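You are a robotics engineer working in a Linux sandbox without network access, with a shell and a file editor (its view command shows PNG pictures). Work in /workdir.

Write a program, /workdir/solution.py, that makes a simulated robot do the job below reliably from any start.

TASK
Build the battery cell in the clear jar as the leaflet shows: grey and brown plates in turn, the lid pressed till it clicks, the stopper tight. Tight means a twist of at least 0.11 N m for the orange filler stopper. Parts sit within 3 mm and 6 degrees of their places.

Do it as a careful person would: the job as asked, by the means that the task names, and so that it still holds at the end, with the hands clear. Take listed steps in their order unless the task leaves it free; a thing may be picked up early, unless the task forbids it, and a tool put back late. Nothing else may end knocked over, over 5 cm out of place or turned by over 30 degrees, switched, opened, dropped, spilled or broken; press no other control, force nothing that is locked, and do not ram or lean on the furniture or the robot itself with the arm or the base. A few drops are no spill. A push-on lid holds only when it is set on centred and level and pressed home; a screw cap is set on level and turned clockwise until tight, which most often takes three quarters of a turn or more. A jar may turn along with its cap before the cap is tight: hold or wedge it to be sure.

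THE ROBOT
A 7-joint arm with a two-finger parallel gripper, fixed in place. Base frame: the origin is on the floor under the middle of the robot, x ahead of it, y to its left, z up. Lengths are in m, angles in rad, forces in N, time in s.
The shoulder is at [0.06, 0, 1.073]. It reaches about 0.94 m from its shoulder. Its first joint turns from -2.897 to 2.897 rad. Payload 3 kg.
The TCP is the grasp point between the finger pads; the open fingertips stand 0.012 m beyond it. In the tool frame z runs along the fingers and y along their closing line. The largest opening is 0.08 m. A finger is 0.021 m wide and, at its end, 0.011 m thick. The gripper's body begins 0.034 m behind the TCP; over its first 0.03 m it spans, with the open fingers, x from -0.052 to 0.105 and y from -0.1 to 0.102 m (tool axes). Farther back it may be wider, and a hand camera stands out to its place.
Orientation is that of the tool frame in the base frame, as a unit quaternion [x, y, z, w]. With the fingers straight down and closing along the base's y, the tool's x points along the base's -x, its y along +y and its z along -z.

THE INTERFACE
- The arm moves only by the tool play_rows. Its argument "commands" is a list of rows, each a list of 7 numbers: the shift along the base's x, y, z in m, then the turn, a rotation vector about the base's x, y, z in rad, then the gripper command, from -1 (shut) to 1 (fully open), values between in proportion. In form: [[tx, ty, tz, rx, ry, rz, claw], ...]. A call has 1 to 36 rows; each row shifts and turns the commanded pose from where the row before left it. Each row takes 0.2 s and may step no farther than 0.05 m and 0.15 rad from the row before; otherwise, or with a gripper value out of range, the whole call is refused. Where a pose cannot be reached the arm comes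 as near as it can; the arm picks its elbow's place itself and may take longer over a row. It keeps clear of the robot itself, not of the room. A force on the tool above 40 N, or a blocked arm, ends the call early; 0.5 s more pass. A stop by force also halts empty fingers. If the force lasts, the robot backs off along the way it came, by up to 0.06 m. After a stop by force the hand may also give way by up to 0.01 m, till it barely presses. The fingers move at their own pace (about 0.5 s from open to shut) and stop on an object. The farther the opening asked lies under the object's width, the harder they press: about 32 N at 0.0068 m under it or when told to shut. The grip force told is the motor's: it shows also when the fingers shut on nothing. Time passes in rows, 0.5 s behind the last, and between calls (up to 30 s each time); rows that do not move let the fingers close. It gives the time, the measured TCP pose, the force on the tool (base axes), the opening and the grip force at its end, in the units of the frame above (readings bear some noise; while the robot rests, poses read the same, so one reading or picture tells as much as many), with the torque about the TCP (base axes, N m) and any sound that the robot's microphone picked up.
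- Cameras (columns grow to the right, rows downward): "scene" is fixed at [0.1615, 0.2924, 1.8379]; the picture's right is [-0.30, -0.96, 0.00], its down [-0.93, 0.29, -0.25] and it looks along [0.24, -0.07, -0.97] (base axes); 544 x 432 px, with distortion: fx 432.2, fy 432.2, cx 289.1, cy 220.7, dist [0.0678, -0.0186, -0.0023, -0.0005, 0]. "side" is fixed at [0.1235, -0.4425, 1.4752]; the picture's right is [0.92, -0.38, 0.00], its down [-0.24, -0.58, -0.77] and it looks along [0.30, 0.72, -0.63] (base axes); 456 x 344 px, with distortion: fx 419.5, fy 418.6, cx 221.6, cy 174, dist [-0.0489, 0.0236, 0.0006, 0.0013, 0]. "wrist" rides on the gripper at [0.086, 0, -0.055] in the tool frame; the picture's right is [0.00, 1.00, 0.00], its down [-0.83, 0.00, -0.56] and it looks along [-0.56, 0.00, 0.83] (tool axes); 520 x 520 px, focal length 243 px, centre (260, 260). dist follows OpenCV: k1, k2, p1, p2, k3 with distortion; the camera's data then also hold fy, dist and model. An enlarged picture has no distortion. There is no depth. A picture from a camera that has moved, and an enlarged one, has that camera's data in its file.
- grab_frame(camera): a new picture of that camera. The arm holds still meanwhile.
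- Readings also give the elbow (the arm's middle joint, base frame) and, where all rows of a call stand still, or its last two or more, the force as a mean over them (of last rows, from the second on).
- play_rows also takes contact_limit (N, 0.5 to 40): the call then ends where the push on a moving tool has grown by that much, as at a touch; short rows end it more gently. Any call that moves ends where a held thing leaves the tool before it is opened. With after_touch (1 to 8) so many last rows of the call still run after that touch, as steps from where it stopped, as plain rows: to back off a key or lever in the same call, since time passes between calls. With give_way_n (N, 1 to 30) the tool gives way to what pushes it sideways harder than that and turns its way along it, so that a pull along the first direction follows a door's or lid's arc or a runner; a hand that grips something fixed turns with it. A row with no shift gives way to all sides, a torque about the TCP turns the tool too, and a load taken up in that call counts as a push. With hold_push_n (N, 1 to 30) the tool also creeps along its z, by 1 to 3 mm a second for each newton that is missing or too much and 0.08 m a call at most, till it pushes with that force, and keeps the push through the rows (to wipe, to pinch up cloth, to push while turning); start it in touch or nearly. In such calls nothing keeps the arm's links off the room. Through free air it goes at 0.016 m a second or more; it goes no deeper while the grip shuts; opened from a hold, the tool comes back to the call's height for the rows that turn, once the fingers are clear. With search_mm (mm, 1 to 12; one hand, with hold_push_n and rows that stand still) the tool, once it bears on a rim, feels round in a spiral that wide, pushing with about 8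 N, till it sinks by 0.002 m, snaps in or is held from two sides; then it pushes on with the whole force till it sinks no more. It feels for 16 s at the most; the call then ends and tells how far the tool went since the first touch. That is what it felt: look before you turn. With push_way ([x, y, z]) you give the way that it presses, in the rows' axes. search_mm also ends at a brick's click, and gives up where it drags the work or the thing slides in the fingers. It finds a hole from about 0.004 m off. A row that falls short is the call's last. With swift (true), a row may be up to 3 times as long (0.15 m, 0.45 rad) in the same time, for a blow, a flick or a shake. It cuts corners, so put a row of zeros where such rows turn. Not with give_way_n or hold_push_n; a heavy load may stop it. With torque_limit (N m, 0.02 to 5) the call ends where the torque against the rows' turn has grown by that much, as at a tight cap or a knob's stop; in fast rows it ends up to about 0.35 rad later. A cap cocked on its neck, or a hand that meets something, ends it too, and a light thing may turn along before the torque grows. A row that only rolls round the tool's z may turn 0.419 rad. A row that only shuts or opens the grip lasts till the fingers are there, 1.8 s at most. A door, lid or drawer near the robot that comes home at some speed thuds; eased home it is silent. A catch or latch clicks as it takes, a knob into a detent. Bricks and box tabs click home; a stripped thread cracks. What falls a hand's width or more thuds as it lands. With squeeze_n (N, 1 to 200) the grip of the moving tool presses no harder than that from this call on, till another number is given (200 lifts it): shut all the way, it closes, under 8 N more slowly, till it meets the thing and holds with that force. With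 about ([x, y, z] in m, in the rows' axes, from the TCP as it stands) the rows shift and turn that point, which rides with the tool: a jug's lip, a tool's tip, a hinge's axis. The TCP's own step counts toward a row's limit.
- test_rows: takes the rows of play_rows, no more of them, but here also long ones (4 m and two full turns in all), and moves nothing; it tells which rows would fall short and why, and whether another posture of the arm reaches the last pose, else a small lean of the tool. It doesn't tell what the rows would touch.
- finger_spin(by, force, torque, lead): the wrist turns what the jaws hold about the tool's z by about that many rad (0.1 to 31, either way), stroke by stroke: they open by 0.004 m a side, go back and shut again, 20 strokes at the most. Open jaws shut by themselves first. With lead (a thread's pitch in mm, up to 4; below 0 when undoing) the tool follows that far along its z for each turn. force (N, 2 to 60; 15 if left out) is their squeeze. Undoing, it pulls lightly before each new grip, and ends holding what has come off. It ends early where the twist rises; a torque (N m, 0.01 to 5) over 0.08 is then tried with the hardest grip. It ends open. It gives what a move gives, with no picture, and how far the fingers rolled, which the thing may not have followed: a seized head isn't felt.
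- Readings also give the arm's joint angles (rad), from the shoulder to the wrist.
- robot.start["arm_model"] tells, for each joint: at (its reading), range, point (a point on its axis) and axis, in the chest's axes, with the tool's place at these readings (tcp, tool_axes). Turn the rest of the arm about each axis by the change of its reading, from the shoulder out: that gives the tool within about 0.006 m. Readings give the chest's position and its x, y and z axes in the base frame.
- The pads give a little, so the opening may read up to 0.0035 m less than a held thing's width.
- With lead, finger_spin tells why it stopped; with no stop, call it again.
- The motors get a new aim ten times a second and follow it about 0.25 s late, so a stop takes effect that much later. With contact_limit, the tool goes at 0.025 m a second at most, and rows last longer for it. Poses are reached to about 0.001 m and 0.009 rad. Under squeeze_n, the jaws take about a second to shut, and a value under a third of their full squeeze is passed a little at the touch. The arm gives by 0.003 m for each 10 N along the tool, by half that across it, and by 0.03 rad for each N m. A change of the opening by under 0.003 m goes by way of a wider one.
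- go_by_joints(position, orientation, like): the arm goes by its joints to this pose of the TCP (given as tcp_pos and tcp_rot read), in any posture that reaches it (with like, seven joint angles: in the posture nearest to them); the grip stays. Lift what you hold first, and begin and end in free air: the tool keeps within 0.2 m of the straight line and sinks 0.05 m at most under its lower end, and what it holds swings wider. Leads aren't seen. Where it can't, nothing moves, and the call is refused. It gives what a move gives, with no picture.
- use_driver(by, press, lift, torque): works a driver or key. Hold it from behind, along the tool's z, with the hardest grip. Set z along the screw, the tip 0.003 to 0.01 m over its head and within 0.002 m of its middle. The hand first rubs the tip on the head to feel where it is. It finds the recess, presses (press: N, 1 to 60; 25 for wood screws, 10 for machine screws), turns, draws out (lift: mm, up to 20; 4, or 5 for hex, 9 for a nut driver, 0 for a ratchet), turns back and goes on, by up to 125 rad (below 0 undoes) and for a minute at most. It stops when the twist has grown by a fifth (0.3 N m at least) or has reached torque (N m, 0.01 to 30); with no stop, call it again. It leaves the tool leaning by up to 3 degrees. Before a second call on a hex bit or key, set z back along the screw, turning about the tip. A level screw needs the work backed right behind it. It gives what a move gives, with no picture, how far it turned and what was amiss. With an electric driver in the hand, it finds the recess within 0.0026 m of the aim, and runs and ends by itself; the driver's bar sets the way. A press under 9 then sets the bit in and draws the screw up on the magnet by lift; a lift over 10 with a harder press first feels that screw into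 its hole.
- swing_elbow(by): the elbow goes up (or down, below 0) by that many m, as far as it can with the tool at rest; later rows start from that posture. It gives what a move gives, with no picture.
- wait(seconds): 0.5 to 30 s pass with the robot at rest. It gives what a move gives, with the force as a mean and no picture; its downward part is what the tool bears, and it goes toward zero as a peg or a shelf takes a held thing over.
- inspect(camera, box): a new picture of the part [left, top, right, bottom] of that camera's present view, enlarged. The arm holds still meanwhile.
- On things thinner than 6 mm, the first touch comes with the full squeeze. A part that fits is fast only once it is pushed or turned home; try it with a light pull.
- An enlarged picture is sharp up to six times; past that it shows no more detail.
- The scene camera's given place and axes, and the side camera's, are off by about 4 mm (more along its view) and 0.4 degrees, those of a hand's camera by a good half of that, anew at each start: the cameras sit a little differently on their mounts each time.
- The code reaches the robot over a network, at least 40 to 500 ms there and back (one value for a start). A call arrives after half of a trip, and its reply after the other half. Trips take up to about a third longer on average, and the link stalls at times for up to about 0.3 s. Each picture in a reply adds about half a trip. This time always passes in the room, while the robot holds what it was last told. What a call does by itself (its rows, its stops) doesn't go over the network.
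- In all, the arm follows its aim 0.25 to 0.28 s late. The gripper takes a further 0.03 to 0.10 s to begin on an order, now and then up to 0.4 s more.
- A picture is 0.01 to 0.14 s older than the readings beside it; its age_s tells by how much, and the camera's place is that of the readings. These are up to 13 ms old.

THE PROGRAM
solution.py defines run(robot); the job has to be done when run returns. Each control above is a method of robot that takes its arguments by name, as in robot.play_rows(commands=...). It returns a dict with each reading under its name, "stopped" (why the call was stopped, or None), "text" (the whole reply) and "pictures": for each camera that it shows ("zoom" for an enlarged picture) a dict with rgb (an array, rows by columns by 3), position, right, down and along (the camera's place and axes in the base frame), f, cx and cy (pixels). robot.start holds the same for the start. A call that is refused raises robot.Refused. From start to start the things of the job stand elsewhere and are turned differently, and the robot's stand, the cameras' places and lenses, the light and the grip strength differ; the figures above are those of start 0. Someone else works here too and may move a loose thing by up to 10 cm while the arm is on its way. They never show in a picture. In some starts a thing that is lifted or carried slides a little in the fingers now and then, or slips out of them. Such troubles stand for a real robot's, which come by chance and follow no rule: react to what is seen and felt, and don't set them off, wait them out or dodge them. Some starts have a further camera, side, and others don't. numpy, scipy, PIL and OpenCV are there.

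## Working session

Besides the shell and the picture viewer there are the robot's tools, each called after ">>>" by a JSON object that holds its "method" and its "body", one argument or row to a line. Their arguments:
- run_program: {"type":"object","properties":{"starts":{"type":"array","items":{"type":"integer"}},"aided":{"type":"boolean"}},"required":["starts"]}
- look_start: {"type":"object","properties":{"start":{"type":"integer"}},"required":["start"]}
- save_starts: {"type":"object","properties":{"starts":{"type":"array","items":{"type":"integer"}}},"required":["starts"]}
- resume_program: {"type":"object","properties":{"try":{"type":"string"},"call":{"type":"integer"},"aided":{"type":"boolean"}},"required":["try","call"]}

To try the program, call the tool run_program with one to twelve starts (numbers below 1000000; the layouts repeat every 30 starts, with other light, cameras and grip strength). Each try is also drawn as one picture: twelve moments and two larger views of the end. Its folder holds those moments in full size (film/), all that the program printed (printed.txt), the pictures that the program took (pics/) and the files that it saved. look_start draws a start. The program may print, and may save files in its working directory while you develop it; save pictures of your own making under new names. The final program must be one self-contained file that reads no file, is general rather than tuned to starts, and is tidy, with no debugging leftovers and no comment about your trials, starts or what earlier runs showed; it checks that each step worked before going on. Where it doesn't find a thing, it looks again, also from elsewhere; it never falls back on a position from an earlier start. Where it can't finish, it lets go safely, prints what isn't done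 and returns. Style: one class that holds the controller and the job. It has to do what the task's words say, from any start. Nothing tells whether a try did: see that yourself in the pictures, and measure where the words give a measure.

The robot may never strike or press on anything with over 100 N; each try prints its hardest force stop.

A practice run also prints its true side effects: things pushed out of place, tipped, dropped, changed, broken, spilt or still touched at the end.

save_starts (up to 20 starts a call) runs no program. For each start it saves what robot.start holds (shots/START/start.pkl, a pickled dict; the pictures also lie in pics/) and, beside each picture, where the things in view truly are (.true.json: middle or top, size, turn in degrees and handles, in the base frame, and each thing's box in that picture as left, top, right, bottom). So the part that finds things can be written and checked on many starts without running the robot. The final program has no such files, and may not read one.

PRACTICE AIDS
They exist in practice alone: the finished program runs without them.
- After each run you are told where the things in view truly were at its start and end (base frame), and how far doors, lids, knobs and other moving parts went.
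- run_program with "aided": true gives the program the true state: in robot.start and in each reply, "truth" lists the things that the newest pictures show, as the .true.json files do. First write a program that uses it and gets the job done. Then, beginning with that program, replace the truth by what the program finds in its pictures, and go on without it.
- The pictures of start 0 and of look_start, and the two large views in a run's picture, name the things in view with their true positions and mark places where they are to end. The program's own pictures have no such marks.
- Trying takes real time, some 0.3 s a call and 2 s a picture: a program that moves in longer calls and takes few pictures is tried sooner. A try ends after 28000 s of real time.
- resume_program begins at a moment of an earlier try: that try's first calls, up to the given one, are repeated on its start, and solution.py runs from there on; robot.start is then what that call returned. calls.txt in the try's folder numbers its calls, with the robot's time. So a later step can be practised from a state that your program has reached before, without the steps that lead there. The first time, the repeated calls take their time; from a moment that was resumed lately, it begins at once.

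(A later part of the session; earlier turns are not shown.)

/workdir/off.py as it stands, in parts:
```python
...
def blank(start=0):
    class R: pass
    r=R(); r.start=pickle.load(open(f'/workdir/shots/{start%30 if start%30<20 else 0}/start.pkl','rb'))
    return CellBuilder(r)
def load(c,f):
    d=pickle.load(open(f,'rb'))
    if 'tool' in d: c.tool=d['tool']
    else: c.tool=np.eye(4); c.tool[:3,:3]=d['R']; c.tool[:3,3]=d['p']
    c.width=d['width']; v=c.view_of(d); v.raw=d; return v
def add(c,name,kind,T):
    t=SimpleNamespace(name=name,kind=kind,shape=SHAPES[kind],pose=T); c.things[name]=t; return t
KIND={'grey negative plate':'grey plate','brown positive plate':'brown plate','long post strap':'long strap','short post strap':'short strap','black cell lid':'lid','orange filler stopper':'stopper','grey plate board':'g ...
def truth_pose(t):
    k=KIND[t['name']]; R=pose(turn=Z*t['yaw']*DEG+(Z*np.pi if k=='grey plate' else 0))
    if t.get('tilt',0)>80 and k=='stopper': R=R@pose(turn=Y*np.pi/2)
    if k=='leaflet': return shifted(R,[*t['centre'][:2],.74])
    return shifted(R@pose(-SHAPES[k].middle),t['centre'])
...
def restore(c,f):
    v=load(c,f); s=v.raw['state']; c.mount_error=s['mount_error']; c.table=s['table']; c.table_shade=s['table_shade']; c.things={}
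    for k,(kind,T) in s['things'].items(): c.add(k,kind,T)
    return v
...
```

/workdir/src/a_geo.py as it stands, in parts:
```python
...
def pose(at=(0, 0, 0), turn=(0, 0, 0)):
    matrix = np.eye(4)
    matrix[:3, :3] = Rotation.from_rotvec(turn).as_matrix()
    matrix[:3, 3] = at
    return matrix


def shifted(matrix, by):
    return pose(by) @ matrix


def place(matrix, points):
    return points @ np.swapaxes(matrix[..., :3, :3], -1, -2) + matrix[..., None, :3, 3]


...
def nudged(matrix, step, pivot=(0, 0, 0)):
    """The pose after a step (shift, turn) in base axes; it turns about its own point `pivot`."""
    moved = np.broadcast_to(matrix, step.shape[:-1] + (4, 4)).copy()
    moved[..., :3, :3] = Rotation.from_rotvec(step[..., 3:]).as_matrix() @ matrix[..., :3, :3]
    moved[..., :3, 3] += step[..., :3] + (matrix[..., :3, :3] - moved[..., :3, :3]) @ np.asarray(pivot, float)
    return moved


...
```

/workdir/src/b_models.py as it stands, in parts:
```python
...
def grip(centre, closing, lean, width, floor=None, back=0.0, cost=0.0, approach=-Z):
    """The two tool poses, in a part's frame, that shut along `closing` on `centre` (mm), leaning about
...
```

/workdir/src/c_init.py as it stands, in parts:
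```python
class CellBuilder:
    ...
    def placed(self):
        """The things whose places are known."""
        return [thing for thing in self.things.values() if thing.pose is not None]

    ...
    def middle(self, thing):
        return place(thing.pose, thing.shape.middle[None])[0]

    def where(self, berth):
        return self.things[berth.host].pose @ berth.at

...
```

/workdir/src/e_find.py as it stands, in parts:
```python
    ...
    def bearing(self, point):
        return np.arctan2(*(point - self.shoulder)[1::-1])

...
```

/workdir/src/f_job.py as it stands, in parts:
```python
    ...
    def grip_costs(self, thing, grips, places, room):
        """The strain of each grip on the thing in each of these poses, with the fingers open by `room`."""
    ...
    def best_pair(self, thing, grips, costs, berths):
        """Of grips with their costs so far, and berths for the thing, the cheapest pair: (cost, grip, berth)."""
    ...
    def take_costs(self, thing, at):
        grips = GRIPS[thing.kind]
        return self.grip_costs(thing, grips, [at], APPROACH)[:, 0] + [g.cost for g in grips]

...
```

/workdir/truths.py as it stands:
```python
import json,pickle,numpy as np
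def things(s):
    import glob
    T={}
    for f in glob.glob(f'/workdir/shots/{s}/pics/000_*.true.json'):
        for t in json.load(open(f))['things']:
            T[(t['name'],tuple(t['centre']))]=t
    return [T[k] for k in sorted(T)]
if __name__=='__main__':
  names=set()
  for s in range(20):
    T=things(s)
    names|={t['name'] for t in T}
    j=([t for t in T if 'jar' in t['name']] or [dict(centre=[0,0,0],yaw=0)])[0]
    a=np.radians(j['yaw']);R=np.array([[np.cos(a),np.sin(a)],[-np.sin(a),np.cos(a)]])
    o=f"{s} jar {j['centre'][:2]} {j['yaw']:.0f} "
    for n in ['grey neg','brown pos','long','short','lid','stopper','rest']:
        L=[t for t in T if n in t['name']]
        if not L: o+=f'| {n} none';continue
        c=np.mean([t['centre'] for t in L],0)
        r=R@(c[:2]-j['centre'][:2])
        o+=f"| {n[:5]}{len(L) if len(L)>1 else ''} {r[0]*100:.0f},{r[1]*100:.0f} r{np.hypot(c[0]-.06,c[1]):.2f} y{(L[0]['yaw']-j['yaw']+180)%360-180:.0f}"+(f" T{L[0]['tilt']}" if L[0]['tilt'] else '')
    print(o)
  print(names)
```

```bash
cd /workdir; cat >> off.py <<'E'
def scene(s):
    import truths
    c=blank(s); T=truths.things(s); c.things={}; n={}
    for t in T:
        k=KIND[t['name']]; n[k]=n.get(k,0)+1
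        P=truth_pose(t)
        th=c.add(k+(f' {n[k]}' if 'plate' in k else ''),k,P)
        if k=='jar': c.add('base','base',shifted(P,-12*MM*Z))
    for col in ('grey','brown'):
        pl=[t for t in c.placed() if t.kind==col+' plate']
        if col+' rack' not in c.things and pl:
            P=pl[0].pose.copy(); P[:3,3]=np.mean([t.pose[:3,3] for t in pl],0)-6*MM*Z; c.add(col+' rack',col+' rack',P)
    return c
E
cat > /tmp/t.py <<'E'
from off import *
import time
np.set_printoptions(precision=2)
for s in range(20):
    if s in (0,3,4,12,16):
        c=blank(s); restore(c,{4:'runs/015_start4/v15.pkl'}.get(s,f'runs/016_start{s}/v15.pkl'))
        st=pickle.load(open({4:'runs/015_start4/v94.pkl',12:'runs/016_start12/v28.pkl',0:'runs/016_start0/v25.pkl'}.get(s,f'runs/016_start{s}/v23.pkl'),'rb'))['state']['things']['stopper'][1]; c.things['stopper'].pose=st
    else: c=scene(s)
    if 'jar' not in c.things: print(s,'no jar'); continue
    out=[]
    for kind,seats in STEPS:
        parts=[t for t in c.placed() if t.kind==kind and not t.done]
        if not parts: 
            out.append('-'); 
            if kind=='lid': c.add('lid','lid',c.where(seats[0]))
            continue
        th=min(parts,key=lambda t:np.linalg.norm(c.middle(t)-c.shoulder))
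        tc=c.take_costs(th,th.pose); cost,g,b=c.best_pair(th,GRIPS[kind],tc,seats)
        out.append(f'{cost:.1f}' if 'plate' in kind else f'{kind[:5]} {tc.min():.1f}/{cost:.1f}({np.isfinite(tc).sum()})')
        th.pose=c.where(seats[0]); th.done=True
    print(s,*out)
E
python3 - < /tmp/t.py
```

```text
0 2.3 1.8 2.2 1.8 2.2 1.8 2.2 1.8 2.2 long  4.0/6.8(7) short 0.2/2.7(35) lid 0.0/1.2(179) stopp 3.2/30.5(7)
1 2.1 1.7 2.0 1.7 2.0 1.7 2.0 1.7 2.0 long  0.1/0.7(122) short 0.0/2.5(115) lid 0.0/1.5(132) stopp 0.4/1.4(10)
2 1.8 1.8 1.8 1.8 1.8 1.8 1.8 1.8 1.8 long  0.3/0.9(107) short 0.1/2.6(134) lid 0.0/1.6(145) stopp 0.0/0.7(180)
3 1.9 1.7 1.9 1.7 1.9 1.7 1.9 1.7 1.9 long  0.5/1.3(46) short 0.4/2.8(122) lid 0.2/3.2(56) stopp 0.5/1.5(13)
4 2.0 1.7 2.0 1.7 2.0 1.7 2.0 1.8 2.0 long  0.5/1.4(43) short 0.2/2.8(74) lid 0.0/0.9(157) stopp 1.9/3.6(9)
5 2.0 1.7 1.9 1.7 1.9 1.7 1.9 1.7 1.9 long  0.2/0.9(116) short 0.2/2.7(117) lid 0.0/0.9(200) stopp 0.0/0.7(145)
6 2.1 1.9 2.1 1.9 2.1 1.9 2.1 1.9 2.0 long  1.5/2.9(40) short 0.0/2.5(125) lid 0.0/1.0(111) stopp 0.0/0.7(78)
7 no jar
8 2.0 1.7 2.0 1.7 2.0 1.7 1.9 1.7 1.9 long  0.2/0.7(88) short 0.1/2.5(134) lid 0.0/1.0(159) stopp 0.0/0.7(173)
9 no jar
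10 1.9 1.7 1.8 1.7 1.8 1.7 1.8 1.7 1.8 long  0.2/0.8(109) short 0.0/2.4(45) lid 0.0/1.6(195) stopp 0.8/1.7(42)
11 1.9 1.7 1.9 1.7 1.8 1.7 1.8 1.7 1.8 long  2.1/3.1(18) short 0.3/2.7(132) lid 0.0/1.6(116) stopp 0.5/1.5(47)Traceback (most recent call last):
  File "<stdin>", line 7, in <module>
KeyError: 'stopper'
```

```bash
cd /workdir; cat >> off.py <<'E'
def states(run):
    n=1
    while os.path.exists(f'/workdir/runs/{run}/v{n}.pkl'):
        yield n,pickle.load(open(f'/workdir/runs/{run}/v{n}.pkl','rb'))['state']; n+=1
def surveyed(run):
    c=blank(int(re.findall(r'start(\d+)',run)[0]))
    n=next(n for n,s in states(run) if 'long strap' in s['things']); restore(c,f'runs/{run}/v{n}.pkl'); return c
E
python3 - <<'E'
s=open('/tmp/t.py').read()
s=s.replace("c=blank(s); restore(c,{4:'runs/015_start4/v15.pkl'}.get(s,f'runs/016_start{s}/v15.pkl'))","c=surveyed('015_start4' if s==4 else f'016_start{s}')").replace('range(20)','range(12,20)')
open('/tmp/t.py','w').write(s)
E
python3 - < /tmp/t.py; head -14 runs/016_start12/log.txt | cut -c1-200; python3 truths.py | cut -c1-230 | grep -o "^[0-9]* \|stopp[^|]*|.*" | paste - -
```

```text
12 2.1 1.8 2.1 1.8 2.1 1.8 2.1 1.8 2.0 - short 0.0/0.6(97) lid 0.0/1.6(152) stopp inf/inf(0)
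13 no jar
14 2.0 1.7 2.0 1.7 2.0 1.7 2.0 1.7 3.5 long  1.1/2.5(34) short 0.3/2.7(122) lid 0.0/1.5(131) stopp 0.2/0.9(64)
15 no jar
16 1.9 1.7 1.9 1.7 1.9 1.7 1.9 1.7 1.9 long  1.8/2.9(26) short 0.0/2.5(131) lid 0.2/3.1(71) stopp inf/inf(0)
17 2.0 1.9 2.0 1.8 1.9 1.8 1.9 1.8 1.9 long  0.9/2.4(23) short 0.0/2.5(129) lid 0.0/1.0(84) stopp 0.0/0.7(159)
18 1.9 1.7 1.9 1.7 3.4 1.7 4.4 1.7 19.0 long  2.1/3.0(41) short 0.0/2.5(109) lid 0.0/1.7(25) stopp 0.0/0.7(106)
19 2.1 1.7 2.1 1.7 2.0 1.7 2.0 1.7 2.0 long  0.3/0.9(129) short 0.0/2.5(116) lid 0.0/1.0(125) stopp inf/inf(0)
[5|12] find leaflet False [(1.0, 0.76, 0.72)]
[5|12] find brown rack False [(1.0, 0.47, 0.32), (0.97, 0.45, 0.31)]
[7|32] find brown rack False [(1.0, 0.54, 0.31), (0.96, 0.48, 0.3)]
[9|55] find brown rack False [(1.0, 0.44, 0.3), (0.99, 0.54, 0.74)]
[9|55] find grey rack False [(0.99, 0.69, 0.57), (1.0, 0.67, 0.65)]
[9|55] find base False [(1.0, 0.8, 0.73)]
[13|105] labels [ 0.2 -0.4 -0.5 -0.4]
[13|105] jar 0.794 [ 2.4  1.4 -1.5 -0.  -0.   0.2] [-0.   1.7 -0.7 -0.  -0.1  0.1]
[14|112] stock brown rack [1.8900466497701665, 1.5028283182516093]
[15|117] stock grey rack [1.7973316419359346, 1.5695418186127226]
[18|129] find lid False [(1.0, 0.54, 0.69)]
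[18|129] find stopper False [(1.0, 0.8, 0.75)]
[18|129] find rest False [(1.0, 0.85, 0.8)]
[18|129] find short strap False [(0.98, 0.44, 0.44), (1.0, 0.46, 0.44)]
0 	stopp 8,15 r0.58 y105 T90| rest none
1 	stopp 11,2 r0.54 y-103| rest none
2 	stopp 20,24 r0.65 y89| rest none
3 	stopp 0,-10 r0.46 y-45| rest 8,14 r0.67 y0
4 	stopp 10,-5 r0.43 y155| rest none
5 	stopp -2,22 r0.66 y-99| rest none
6 	stopp -13,-11 r0.55 y-102| rest none
7 	stopp 46,64 r0.76 y-10| rest none
8 	stopp 26,16 r0.64 y0| rest 8,14 r0.62 y0
9 	stopp 18,57 r0.58 y-4| rest none
10 	stopp -6,11 r0.64 y-35| rest 8,14 r0.62 y0
11 	stopp -0,14 r0.62 y-88| rest 8,14 r0.61 y0
12 	stopp 2,11 r0.59 y-4 T90| rest none
13 	stopp 70,8 r0.64 y-94| rest none
14 	stopp -9,-12 r0.49 y-6| rest 8,14 r0.67 y0
15 	stopp 23,51 r0.54 y42| rest none
16 	stopp 34,37 r0.47 y99 T12| rest none
17 	stopp 33,9 r0.57 y3| rest none
18 	stopp 23,19 r0.76 y79| rest none
19 	stopp 0,12 r0.66 y-3 T90| rest none
```

```bash
cd /workdir; cat > /tmp/st.py <<'E'
from off import *
import cell
np.set_printoptions(precision=2)
def stopper_scenes():
  for s in (0,4,12,16,19,-19,1):
    if s in (0,4,12,16):
        c=surveyed('015_start4' if s==4 else f'016_start{s}')
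        st=pickle.load(open({4:'runs/015_start4/v94.pkl',12:'runs/016_start12/v28.pkl',0:'runs/016_start0/v25.pkl'}.get(s,f'runs/016_start{s}/v23.pkl'),'rb'))['state']['things']['stopper'][1]; c.things['stopper'].pose=st
    else:
        c=scene(abs(s)); J=c.things['jar'].pose
        c.add('rest','rest',shifted(J@pose([.08,.145,0]),-12*MM*Z)); c.add('leaflet','leaflet',shifted(J@pose([0,.29,0]),-12*MM*Z)@pose(turn=RESTS['leaflet'][0]))
        if s<0: th=c.things['stopper']; th.pose=nudged(th.pose,np.r_[0,0,0,0,0,np.pi],th.shape.middle)
    yield s,c
def late(c):
    for kind,seats in STEPS[:-1]:
        parts=[t for t in c.placed() if t.kind==kind and not t.done]
        if parts: parts[0].pose=c.where(seats[0]); parts[0].done=True
E
cat /tmp/st.py > /tmp/t.py; cat >> /tmp/t.py <<'E'
FULL=ROUND+[-w for w in ROUND]
def tw(G,ts): return [SimpleNamespace(tool=g.tool@pose(turn=Z*t*DEG),width=g.width+4*MM*(t!=0),cost=g.cost) for g in G for t in ts]
side=lambda back,z=18:[g for way, lean in product(ROUND, range(-130, 131, 10)) for g in grip((0, 0, z), way, lean, 28.6, back=back)]
end=lambda back:[g for way in FULL for g in grip((0,0,14),Z,0,28.3,back=back,approach=way)]
sets={'side':side(3.5),'side8':side(8),'end':end(3.5),'end8':end(8),'sidetw':tw(side(6),(-20,20)),'endtw':tw(end(6),(-20,20))}
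for s,c in stopper_scenes():
    th=c.things['stopper']; L=np.linalg.inv(c.things['jar'].pose)@th.pose
    print(s,'mid',place(L,th.shape.middle[None])[0]/MM,'axis',L[:3,2],'jar vs radial',round(np.degrees(np.arctan2(*c.things['jar'].pose[1::-1,1])-c.bearing(c.middle(th)))))
    for when in ('early','late'):
        if when=='late': late(c)
        for room in (14,8):
            out=[]
            for k,G in sets.items():
                co=c.grip_costs(th,G,[th.pose],room*MM)[:,0]; out.append(f'{k} {co.min():.1f}({np.isfinite(co).sum()})')
            print('   ',when,room,*out)
print(c.joint_range)
E
python3 - < /tmp/t.py
```

```text
0 mid [ 77.18 151.46   1.66] axis [-0.97 -0.26  0.  ] jar vs radial -17
    early 14 side 0.2(9) side8 0.2(14) end inf(0) end8 inf(0) sidetw 0.3(19) endtw inf(0)
    early 8 side 0.2(9) side8 0.2(20) end 2.1(7) end8 2.1(8) sidetw 0.3(23) endtw inf(0)
    late 14 side 0.5(7) side8 0.5(12) end inf(0) end8 inf(0) sidetw 0.3(17) endtw inf(0)
    late 8 side 0.5(7) side8 0.5(18) end 2.1(7) end8 2.1(8) sidetw 0.3(22) endtw inf(0)
4 mid [ 94.96 -48.78   1.69] axis [ 0. -0.  1.] jar vs radial -21
    early 14 side 1.8(11) side8 1.5(17) end inf(0) end8 inf(0) sidetw 1.4(16) endtw inf(0)
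    early 8 side 1.8(11) side8 1.5(17) end inf(0) end8 inf(0) sidetw 1.4(18) endtw inf(0)
    late 14 side 1.8(9) side8 1.5(13) end inf(0) end8 inf(0) sidetw 1.4(16) endtw inf(0)
    late 8 side 1.8(9) side8 1.5(13) end inf(0) end8 inf(0) sidetw 1.4(20) endtw inf(0)
12 mid [ 19.25 108.82   2.06] axis [0.12 0.99 0.1 ] jar vs radial -18
    early 14 side inf(0) side8 inf(0) end inf(0) end8 inf(0) sidetw inf(0) endtw inf(0)
    early 8 side inf(0) side8 inf(0) end inf(0) end8 inf(0) sidetw inf(0) endtw inf(0)
    late 14 side inf(0) side8 inf(0) end inf(0) end8 inf(0) sidetw 1.6(5) endtw inf(0)
    late 8 side inf(0) side8 3.0(1) end inf(0) end8 inf(0) sidetw 1.6(5) endtw inf(0)
16 mid [82.1  -4.18  7.63] axis [-0.16 -0.1   0.98] jar vs radial -7
    early 14 side inf(0) side8 2.3(2) end inf(0) end8 inf(0) sidetw 2.8(1) endtw inf(0)
    early 8 side inf(0) side8 2.3(4) end inf(0) end8 inf(0) sidetw 2.8(1) endtw inf(0)
    late 14 side inf(0) side8 inf(0) end inf(0) end8 inf(0) sidetw inf(0) endtw inf(0)
    late 8 side inf(0) side8 inf(0) end inf(0) end8 inf(0) sidetw inf(0) endtw inf(0)
19 mid [  4.95 119.33   2.  ] axis [ 1.   -0.05  0.  ] jar vs radial -16
    early 14 side inf(0) side8 inf(0) end inf(0) end8 inf(0) sidetw inf(0) endtw 2.0(1)
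    early 8 side inf(0) side8 inf(0) end inf(0) end8 inf(0) sidetw inf(0) endtw 2.1(1)
    late 14 side inf(0) side8 inf(0) end 1.5(2) end8 1.1(2) sidetw inf(0) endtw 1.5(4)
    late 8 side inf(0) side8 inf(0) end 1.5(2) end8 1.0(2) sidetw inf(0) endtw 1.2(4)
-19 mid [  4.95 119.33   2.  ] axis [-1.    0.05  0.  ] jar vs radial -16
    early 14 side inf(0) side8 inf(0) end inf(0) end8 inf(0) sidetw inf(0) endtw 2.0(1)
    early 8 side inf(0) side8 inf(0) end inf(0) end8 inf(0) sidetw inf(0) endtw 2.1(1)
    late 14 side inf(0) side8 inf(0) end 1.5(2) end8 1.1(2) sidetw inf(0) endtw 1.6(4)
    late 8 side inf(0) side8 inf(0) end 1.5(2) end8 1.0(2) sidetw inf(0) endtw 1.2(4)
1 mid [112.43  16.09   2.  ] axis [0. 0. 1.] jar vs radial -9
    early 14 side 1.8(4) side8 1.8(4) end inf(0) end8 inf(0) sidetw 1.6(4) endtw inf(0)
    early 8 side 1.8(4) side8 1.8(4) end inf(0) end8 inf(0) sidetw 1.6(4) endtw inf(0)
    late 14 side 0.4(10) side8 0.4(19) end inf(0) end8 inf(0) sidetw 0.3(33) endtw inf(0)
    late 8 side 0.4(10) side8 0.4(19) end inf(0) end8 inf(0) sidetw 0.3(33) endtw inf(0)
[[-2.78 -1.65 -2.78  0.7  -2.78 -0.5  -3.57]
 [ 2.78  1.65  2.78  2.96  2.78  3.04  2.  ]]
```

```bash
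cd /workdir; wc src/*.py; cat src/a_geo.py src/b_models.py
```

```text
  167  1065  8345 src/a_geo.py
  116  1001  6593 src/b_models.py
  211  1246 11752 src/c_init.py
  227  1772 15707 src/d_see.py
  254  1611 14041 src/e_find.py
  294  1844 16362 src/f_job.py
 1269  8539 72800 total
"""Builds the battery cell: nine plates in turn, two straps, the lid and the filler stopper.

Every thing on the table has a model made of convex pieces. The models are searched for by
colour, fitted to the edges in the wrist camera's pictures, and used to plan grasps and paths
that keep clear of everything else. Poses are 4 x 4 matrices in the base frame, in metres;
the models are written in millimetres, with the origin in the middle of the underside.
"""
from itertools import product
from types import SimpleNamespace

import cv2
import numpy as np
from scipy.spatial import ConvexHull
from scipy.spatial.transform import Rotation

MM = 0.001
DEG = np.pi / 180
X, Y, Z = np.eye(3)
DOWN = np.diag([-1.0, 1.0, -1.0, 1.0])

TABLE, WOOD, LEAD, BLACK, BROWN, CREAM, RED, BLUE, ORANGE, ANY, GLASS = range(11)
SIGHTS = np.array([(np.sqrt(1 - z * z) * np.cos(2.39996 * i), np.sqrt(1 - z * z) * np.sin(2.39996 * i), z)
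                   for i, z in enumerate(np.linspace(-0.995, 0.995, 200))])


def pose(at=(0, 0, 0), turn=(0, 0, 0)):
    matrix = np.eye(4)
    matrix[:3, :3] = Rotation.from_rotvec(turn).as_matrix()
    matrix[:3, 3] = at
    return matrix


def shifted(matrix, by):
    return pose(by) @ matrix


def place(matrix, points):
    return points @ np.swapaxes(matrix[..., :3, :3], -1, -2) + matrix[..., None, :3, 3]


def difference(start, end):
    """The shift and the turn, in base axes, that lead from one pose to another."""
    turn = end[..., :3, :3] @ np.swapaxes(start[..., :3, :3], -1, -2)
    return np.concatenate([end[..., :3, 3] - start[..., :3, 3], Rotation.from_matrix(turn).as_rotvec()], -1)


def nudged(matrix, step, pivot=(0, 0, 0)):
    """The pose after a step (shift, turn) in base axes; it turns about its own point `pivot`."""
    moved = np.broadcast_to(matrix, step.shape[:-1] + (4, 4)).copy()
    moved[..., :3, :3] = Rotation.from_rotvec(step[..., 3:]).as_matrix() @ matrix[..., :3, :3]
    moved[..., :3, 3] += step[..., :3] + (matrix[..., :3, :3] - moved[..., :3, :3]) @ np.asarray(pivot, float)
    return moved


def spread(shift, height, tilt, turn):
    """How far off a pose may be: sideways and in height (mm), in tilt and in turn (degrees)."""
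    return np.array([shift * MM, shift * MM, height * MM, tilt * DEG, tilt * DEG, turn * DEG])


def unit(vectors):
    return vectors / np.maximum(np.linalg.norm(vectors, axis=-1, keepdims=True), 1e-12)


def box_gaps(poses, halves, other_poses, other_halves):
    """How far apart pairs of boxes are at least, by the axis that separates them best."""
    turn = np.swapaxes(poses[:, :3, :3], 1, 2) @ other_poses[:, :3, :3]
    offset = np.einsum("nij,ni->nj", poses[:, :3, :3], other_poses[:, :3, 3] - poses[:, :3, 3])
    own, other = np.broadcast_to(np.eye(3), turn.shape), np.swapaxes(turn, 1, 2)
    axes = unit(np.concatenate([own, other, np.cross(own[:, :, None], other[:, None]).reshape(-1, 9, 3) + 1e-9], 1))
    return (np.abs(axes @ offset[..., None]) - np.abs(axes) @ halves[..., None]
            - np.abs(axes @ turn) @ other_halves[..., None]).max((1, 2))


def boxes_of(shape, poses, keep=slice(None)):
    """The poses and half sizes of a shape's boxes, for one pose of it or many."""
    middles, halves = shape.boxes[keep, 0], shape.boxes[keep, 1]
    frames = np.repeat(poses[..., None, :, :], len(middles), -3)
    frames[..., :3, 3] = place(poses, middles)
    return frames, halves


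def gaps_between(moving, fixed):
    """For each pose of the moving boxes, the least gap to the fixed ones (up to 0.05 m)."""
    (frames, halves), (fixed_frames, fixed_halves) = moving, fixed
    local = np.einsum("bij,nabi->nabj", fixed_frames[:, :3, :3], frames[:, :, None, :3, 3] - fixed_frames[:, :3, 3])
    rough = np.linalg.norm(np.maximum(np.abs(local) - fixed_halves, 0), axis=-1) - np.linalg.norm(halves, axis=1)[:, None]
    n, a, b = np.nonzero(rough < 0.05)
    gaps = np.full(len(frames), 0.05)
    if len(n):
        np.minimum.at(gaps, n, np.maximum(box_gaps(frames[n, a], halves[a], fixed_frames[b], fixed_halves[b]), rough[n, a, b]))
    return gaps


def block(xs, ys, zs):
    return np.array(list(product(xs, ys, zs)), float)


def drum(radius, zs, x=0.0):
    angles = np.arange(0, 360, 15) * DEG
    return np.array([(x + r * np.cos(a), r * np.sin(a), z)
                     for r, z in zip(np.broadcast_to(radius, len(zs)), zs) for a in angles])


def cast(shape, eye, rays, through_glass=False):
    """For rays from one point, in the shape's frame: 1 / depth (0 for a miss) and the face hit."""
    gap = shape.planes[:, 3] - shape.planes[:, :3] @ eye
    gap[np.abs(gap) < 1e-9] = 1e-9
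    nearness = (shape.planes[:, :3] / gap[:, None]).astype(np.float32) @ rays.T.astype(np.float32)
    best, face = np.zeros(len(rays), np.float32), np.zeros(len(rays), int)
    for faces in shape.pieces:
        front, back = faces[gap[faces] < 0], faces[gap[faces] > 0]
        if len(front) == 0 or (through_glass and shape.colours[faces[0]] == GLASS):
            continue
        entry = nearness[front].min(0)
        hit = np.flatnonzero(entry > np.maximum(nearness[back].max(0), best))
        best[hit] = entry[hit]
        face[hit] = front[nearness[front][:, hit].argmin(0)]
    return best, face


def make_shape(*solids):
    """A model from convex solids, each given as (colour, corner points in mm)."""
    planes, colours, pieces, edges, triangles, boxes = [], [], [], [], [], []
    for colour, corners in solids:
        corners = np.asarray(corners, float) * MM
        hull = ConvexHull(corners)
        faces, face_of = np.unique(np.round(hull.equations, 6) + 0.0, axis=0, return_inverse=True)
        pieces.append(len(planes) + np.arange(len(faces)))
        planes.extend(faces * [1, 1, 1, -1])
        colours.extend([colour] * len(faces))
        low, high = corners.min(0), corners.max(0)
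        if min(high - low) > 0.5 * MM and (colour == GLASS or solids[0][0] != GLASS):
            boxes.append([(low + high) / 2, (high - low) / 2])
        if colour == GLASS:
            continue
        for i, simplex in enumerate(hull.simplices):
            triangles.append((corners[simplex], hull.equations[i, :3], colour))
            for k, j in enumerate(hull.neighbors[i]):
                a, b = corners[np.delete(simplex, k)]
                if j > i and face_of[i] != face_of[j] and np.linalg.norm(b - a) > 0.9 * MM:
                    edges.append((a, b, hull.equations[i, :3], hull.equations[j, :3]))
    corners = np.vstack([points for _, points in solids]) * MM
    middle = (corners.min(0) + corners.max(0)) / 2
    shape = SimpleNamespace(planes=np.array(planes), colours=np.array(colours), pieces=pieces, solids=solids,
                            boxes=np.array(boxes), corners=corners[ConvexHull(corners).vertices], middle=middle,
                            radius=np.linalg.norm(corners - middle, axis=1).max())
    shape.edges = np.array([(a + t * (b - a), unit(b - a), left, right) for a, b, left, right in edges
                            for n in [int(np.linalg.norm(b - a) / min(shape.radius / 16, 5 * MM)) + 1]
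                            for t in (np.arange(n) + 0.5) / n]).reshape(-1, 4, 3)
    shape.spots, shape.spot_colours, shape.spot_areas = surface_spots(shape, triangles)
    return shape


def surface_spots(shape, triangles, count=500):
    """Points strewn over a shape, their colours, and the area each shows towards each of SIGHTS."""
    corners, normals, colours = (np.array(column) for column in zip(*triangles))
    areas = np.linalg.norm(np.cross(corners[:, 1] - corners[:, 0], corners[:, 2] - corners[:, 0]), axis=1) / 2
    areas *= (colours != ANY) * np.where(np.isin(colours, (RED, BLUE)), 3, 1)
    if not areas.any():
        return None, None, None
    chosen = np.searchsorted(np.cumsum(areas), (np.arange(count) + 0.5) / count * areas.sum())
    a, b = np.sqrt(np.arange(count) * 0.7548777 % 1), np.arange(count) * 0.5698403 % 1
    spots = np.einsum("kn,nkd->nd", [1 - a, a * (1 - b), a * b], corners[chosen])
    shown = np.array([np.maximum(normals[chosen] @ sight, 0)
                      * (cast(shape, sight, spots - sight, shape.colours[0] == GLASS)[0] < 1.0003) for sight in SIGHTS])
    seen = shown.max(0) > 0.3
    return spots[seen].astype(np.float32), colours[chosen][seen], (shown[:, seen] * areas.sum() / count).astype(np.float32)


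def plate_shape(colour):
    solids = [(colour, block((-40, 40), (-2, 2), (0, 68))), (colour, block((18, 32), (-2, 2), (68, 95)))]
    if colour == BROWN:
        solids += [(CREAM, block((-40, 40), (side * 2, side * 2.03), (0, 52))) for side in (-1, 1)]
    return make_shape(*solids)


def rack_shape(slots):
    return make_shape((WOOD, block((-55, 55), (-20 * slots - 5, 20 * slots + 5), (0, 26))))


def strap_shape(length, colour):
    return make_shape((LEAD, block((-11, 11), (-length / 2, length / 2), (0, 12))),
                      (LEAD, drum((6.3, 6.3, 5), (12, 34.5, 36))), (colour, drum(4.8, (36, 36.1))))


def jar_shape():
    ribs = [(ANY, np.vstack([block(xs, (y - 1.4, y + 1.4), (8, 70)), block(xs, (y - 0.35, y + 0.35), [77])]))
            for xs in ((-41, -35), (35, 41)) for y in range(-36, 37, 8)]
    labels = [(colour, block(xs, (-42.35, -42.3), (45.8, 65.8))) for colour, xs in ((BLUE, (-35, -15)), (RED, (15, 35)))]
    return make_shape((GLASS, block((-45, 45), (-42, 42), (0, 80))), *ribs, *labels)


def lid_shape():
    prints = [solid for colour, side in ((BLUE, -1), (RED, 1)) for solid in (
        (colour, drum(11.5, (41, 41.1), 25 * side)), (ANY, drum(7.6, (41.1, 41.2), 25 * side)),
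        (colour, block((21 * side, 39 * side), (-37, -19), (41, 41.1))))]
    return make_shape((BLACK, block((-48, 48), (-45, 45), (0, 41))), (BLACK, drum(11.8, (41, 55))), *prints)


SHAPES = {
    "base": make_shape((WOOD, block((-75, 75), (-70, 70), (0, 11))), (WOOD, block((-62, 62), (-58, 58), (11, 33))),
                       (GLASS, block((-46, 46), (-43, 43), (12, 92)))),
    "jar": jar_shape(),
    "grey rack": rack_shape(5),
    "brown rack": rack_shape(4),
    "grey plate": plate_shape(LEAD),
    "brown plate": plate_shape(BROWN),
    "long strap": strap_shape(73, BLUE),
    "short strap": strap_shape(57, RED),
    "lid": lid_shape(),
    "stopper": make_shape((ORANGE, drum(6.8, (0, 9.3))), (ORANGE, drum((14.3, 14.3, 7), (9.3, 26, 28.3)))),
    "leaflet": make_shape((CREAM, block((-215, 215), (0, 3), (0, 305)))),
    "rest": make_shape((WOOD, block((-30, 30), (-30, 30), (0, 15))), (ANY, drum(7.3, (15, 15.1)))),
}
FINGER = make_shape((ANY, block((-9, 9), (0, 12), (-6, 12))), (ANY, block((-10.5, 10.5), (4, 19), (-13, -6))),
                    (ANY, block((-11, 11), (8, 26), (-34, -13))))
HAND = make_shape((ANY, block((-22, 22), (-103, 103), (-55, -33))), (ANY, block((-33, 33), (-105, 105), (-105, -55))),
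                  (ANY, block((-55, -22), (-25, 25), (-92, -39))), (ANY, block((22, 72), (-12, 12), (-100, -64))),
                  (ANY, block((72, 113), (-18, 18), (-90, -46))), (ANY, block((-50, 50), (-90, 90), (-160, -105))))

# Tint (red over green, blue over green, brightness; as logarithms, against the table's) of each colour.
PALETTE = [(np.float32(mean), 1 / np.float32(scatter)) for mean, scatter in (
    ((0.02, -0.012, -0.25), (0.03, 0.022, 0.4)),  # table
    ((0.365, -0.475, -0.45), (0.035, 0.055, 0.35)),  # wood
    ((0.135, -0.1, -0.65), (0.03, 0.025, 0.45)),  # lead
    ((0.12, -0.08, -1.25), (0.028, 0.024, 0.38)),  # black
    ((0.48, -0.33, -1.25), (0.05, 0.04, 0.35)),  # brown
    ((0.185, -0.21, -0.15), (0.035, 0.028, 0.33)),  # cream
    ((1.2, -0.21, -0.55), (0.22, 0.06, 0.3)),  # red
    ((-0.27, 0.38, -0.52), (0.1, 0.1, 0.3)),  # blue
    ((0.76, -0.88, -0.42), (0.06, 0.12, 0.3)))]  # orange
HOVER = 0.075  # the hand first stops this far before a grasp
APPROACH, RELEASE = 14 * MM, 10 * MM  # the fingers open by this much more than a part is wide
TABLE_HEIGHT = 0.74  # a first guess; the close look at the jar measures it
ARM_RADII = np.array([0.065, 0.075, 0.09, 0.075, 0.07, 0.085])
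MOUNT_SPREAD = np.array([2.5 * MM, 2.5 * MM, 3.5 * MM, 0.3 * DEG, 0.3 * DEG, 0.3 * DEG])

# How a thing can rest on the table, as turns from upright.
RESTS = {kind: [(0, 0, 0)] for kind in SHAPES}
RESTS["leaflet"] = [X * -30.4 * DEG]
RESTS["stopper"] += [X * 90 * DEG, X * 180 * DEG]
RESTS["grey plate"] = RESTS["brown plate"] = [X * 90 * DEG, X * -90 * DEG]


def grip(centre, closing, lean, width, floor=None, back=0.0, cost=0.0, approach=-Z):
    """The two tool poses, in a part's frame, that shut along `closing` on `centre` (mm), leaning about
    that line. With a `floor` the TCP lies just so high that the fingertips clear it."""
    ahead = Rotation.from_rotvec(closing * lean * DEG).apply(approach)
    at = np.array(centre, float) - back * ahead
    if floor is not None:
        at[2] = floor + 1.5 + 12 * np.cos(lean * DEG) + 9 * abs(np.sin(lean * DEG))
    grips = []
    for side in (closing, -closing):
        tool = pose(at * MM)
        tool[:3, :3] = np.column_stack([np.cross(side, ahead), side, ahead])
        grips.append(SimpleNamespace(tool=tool, width=width * MM, centre=np.array(centre) * MM, cost=cost + (lean / 60) ** 2))
    return grips


ROUND = [np.array([np.cos(angle), np.sin(angle), 0]) for angle in np.arange(0, 180, 15) * DEG]
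PLATE_GRIPS = [g for lean in range(-90, 91, 15) for g in grip((25, 0, 88), X, lean, 14)]
STRAP_GRIPS = [g for lean in range(-30, 31, 10) for g in grip((0, 0, 6), X, lean, 22, floor=0)] + [
    g for way, lean in product(ROUND, range(-60, 61, 15)) for g in grip((0, 0, 25), way, lean, 12.6, floor=12, cost=2)]
GRIPS = {
    "grey plate": PLATE_GRIPS, "brown plate": PLATE_GRIPS, "long strap": STRAP_GRIPS, "short strap": STRAP_GRIPS,
    "lid": [g for way, lean in product(ROUND, range(-50, 51, 10)) for g in grip((0, 0, 48), way, lean, 23.6, floor=40.5)],
    "stopper": [g for way, lean in product(ROUND, range(-130, 131, 10)) for g in grip((0, 0, 18), way, lean, 28.6, back=3.5)],
}


def berths(host, at, turn, depth, symmetry=1):
    """Where a part goes: its place (mm) and turn (degrees) in the frame of the thing that takes it,
    and from how high above that place (mm) this thing already guides it."""
    return [SimpleNamespace(host=host, at=pose(np.array(at) * MM, Z * (turn + 360 * k / symmetry) * DEG), depth=depth * MM, cost=0)
            for k in range(symmetry)]


# The parts in the leaflet's order, each with its seats. The plates go from the back slot to the front one.
STEPS = [(("grey plate", "brown plate")[k % 2], berths("jar", (0, 32 - 8 * k, 8), (180, 0)[k % 2], 69)) for k in range(9)] + [
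    ("long strap", berths("jar", (-25, 0, 97), 0, 7, 2)), ("short strap", berths("jar", (25, 0, 97), 0, 7, 2)),
    ("lid", berths("jar", (0, 0, 74), 0, 22)), ("stopper", berths("lid", (0, 0, 53.5), 0, 4, 24))]
ATTEMPTS = 10
DETOUR = 6  # the cost of setting a part down to take it anew, as against the strain of a grip
```

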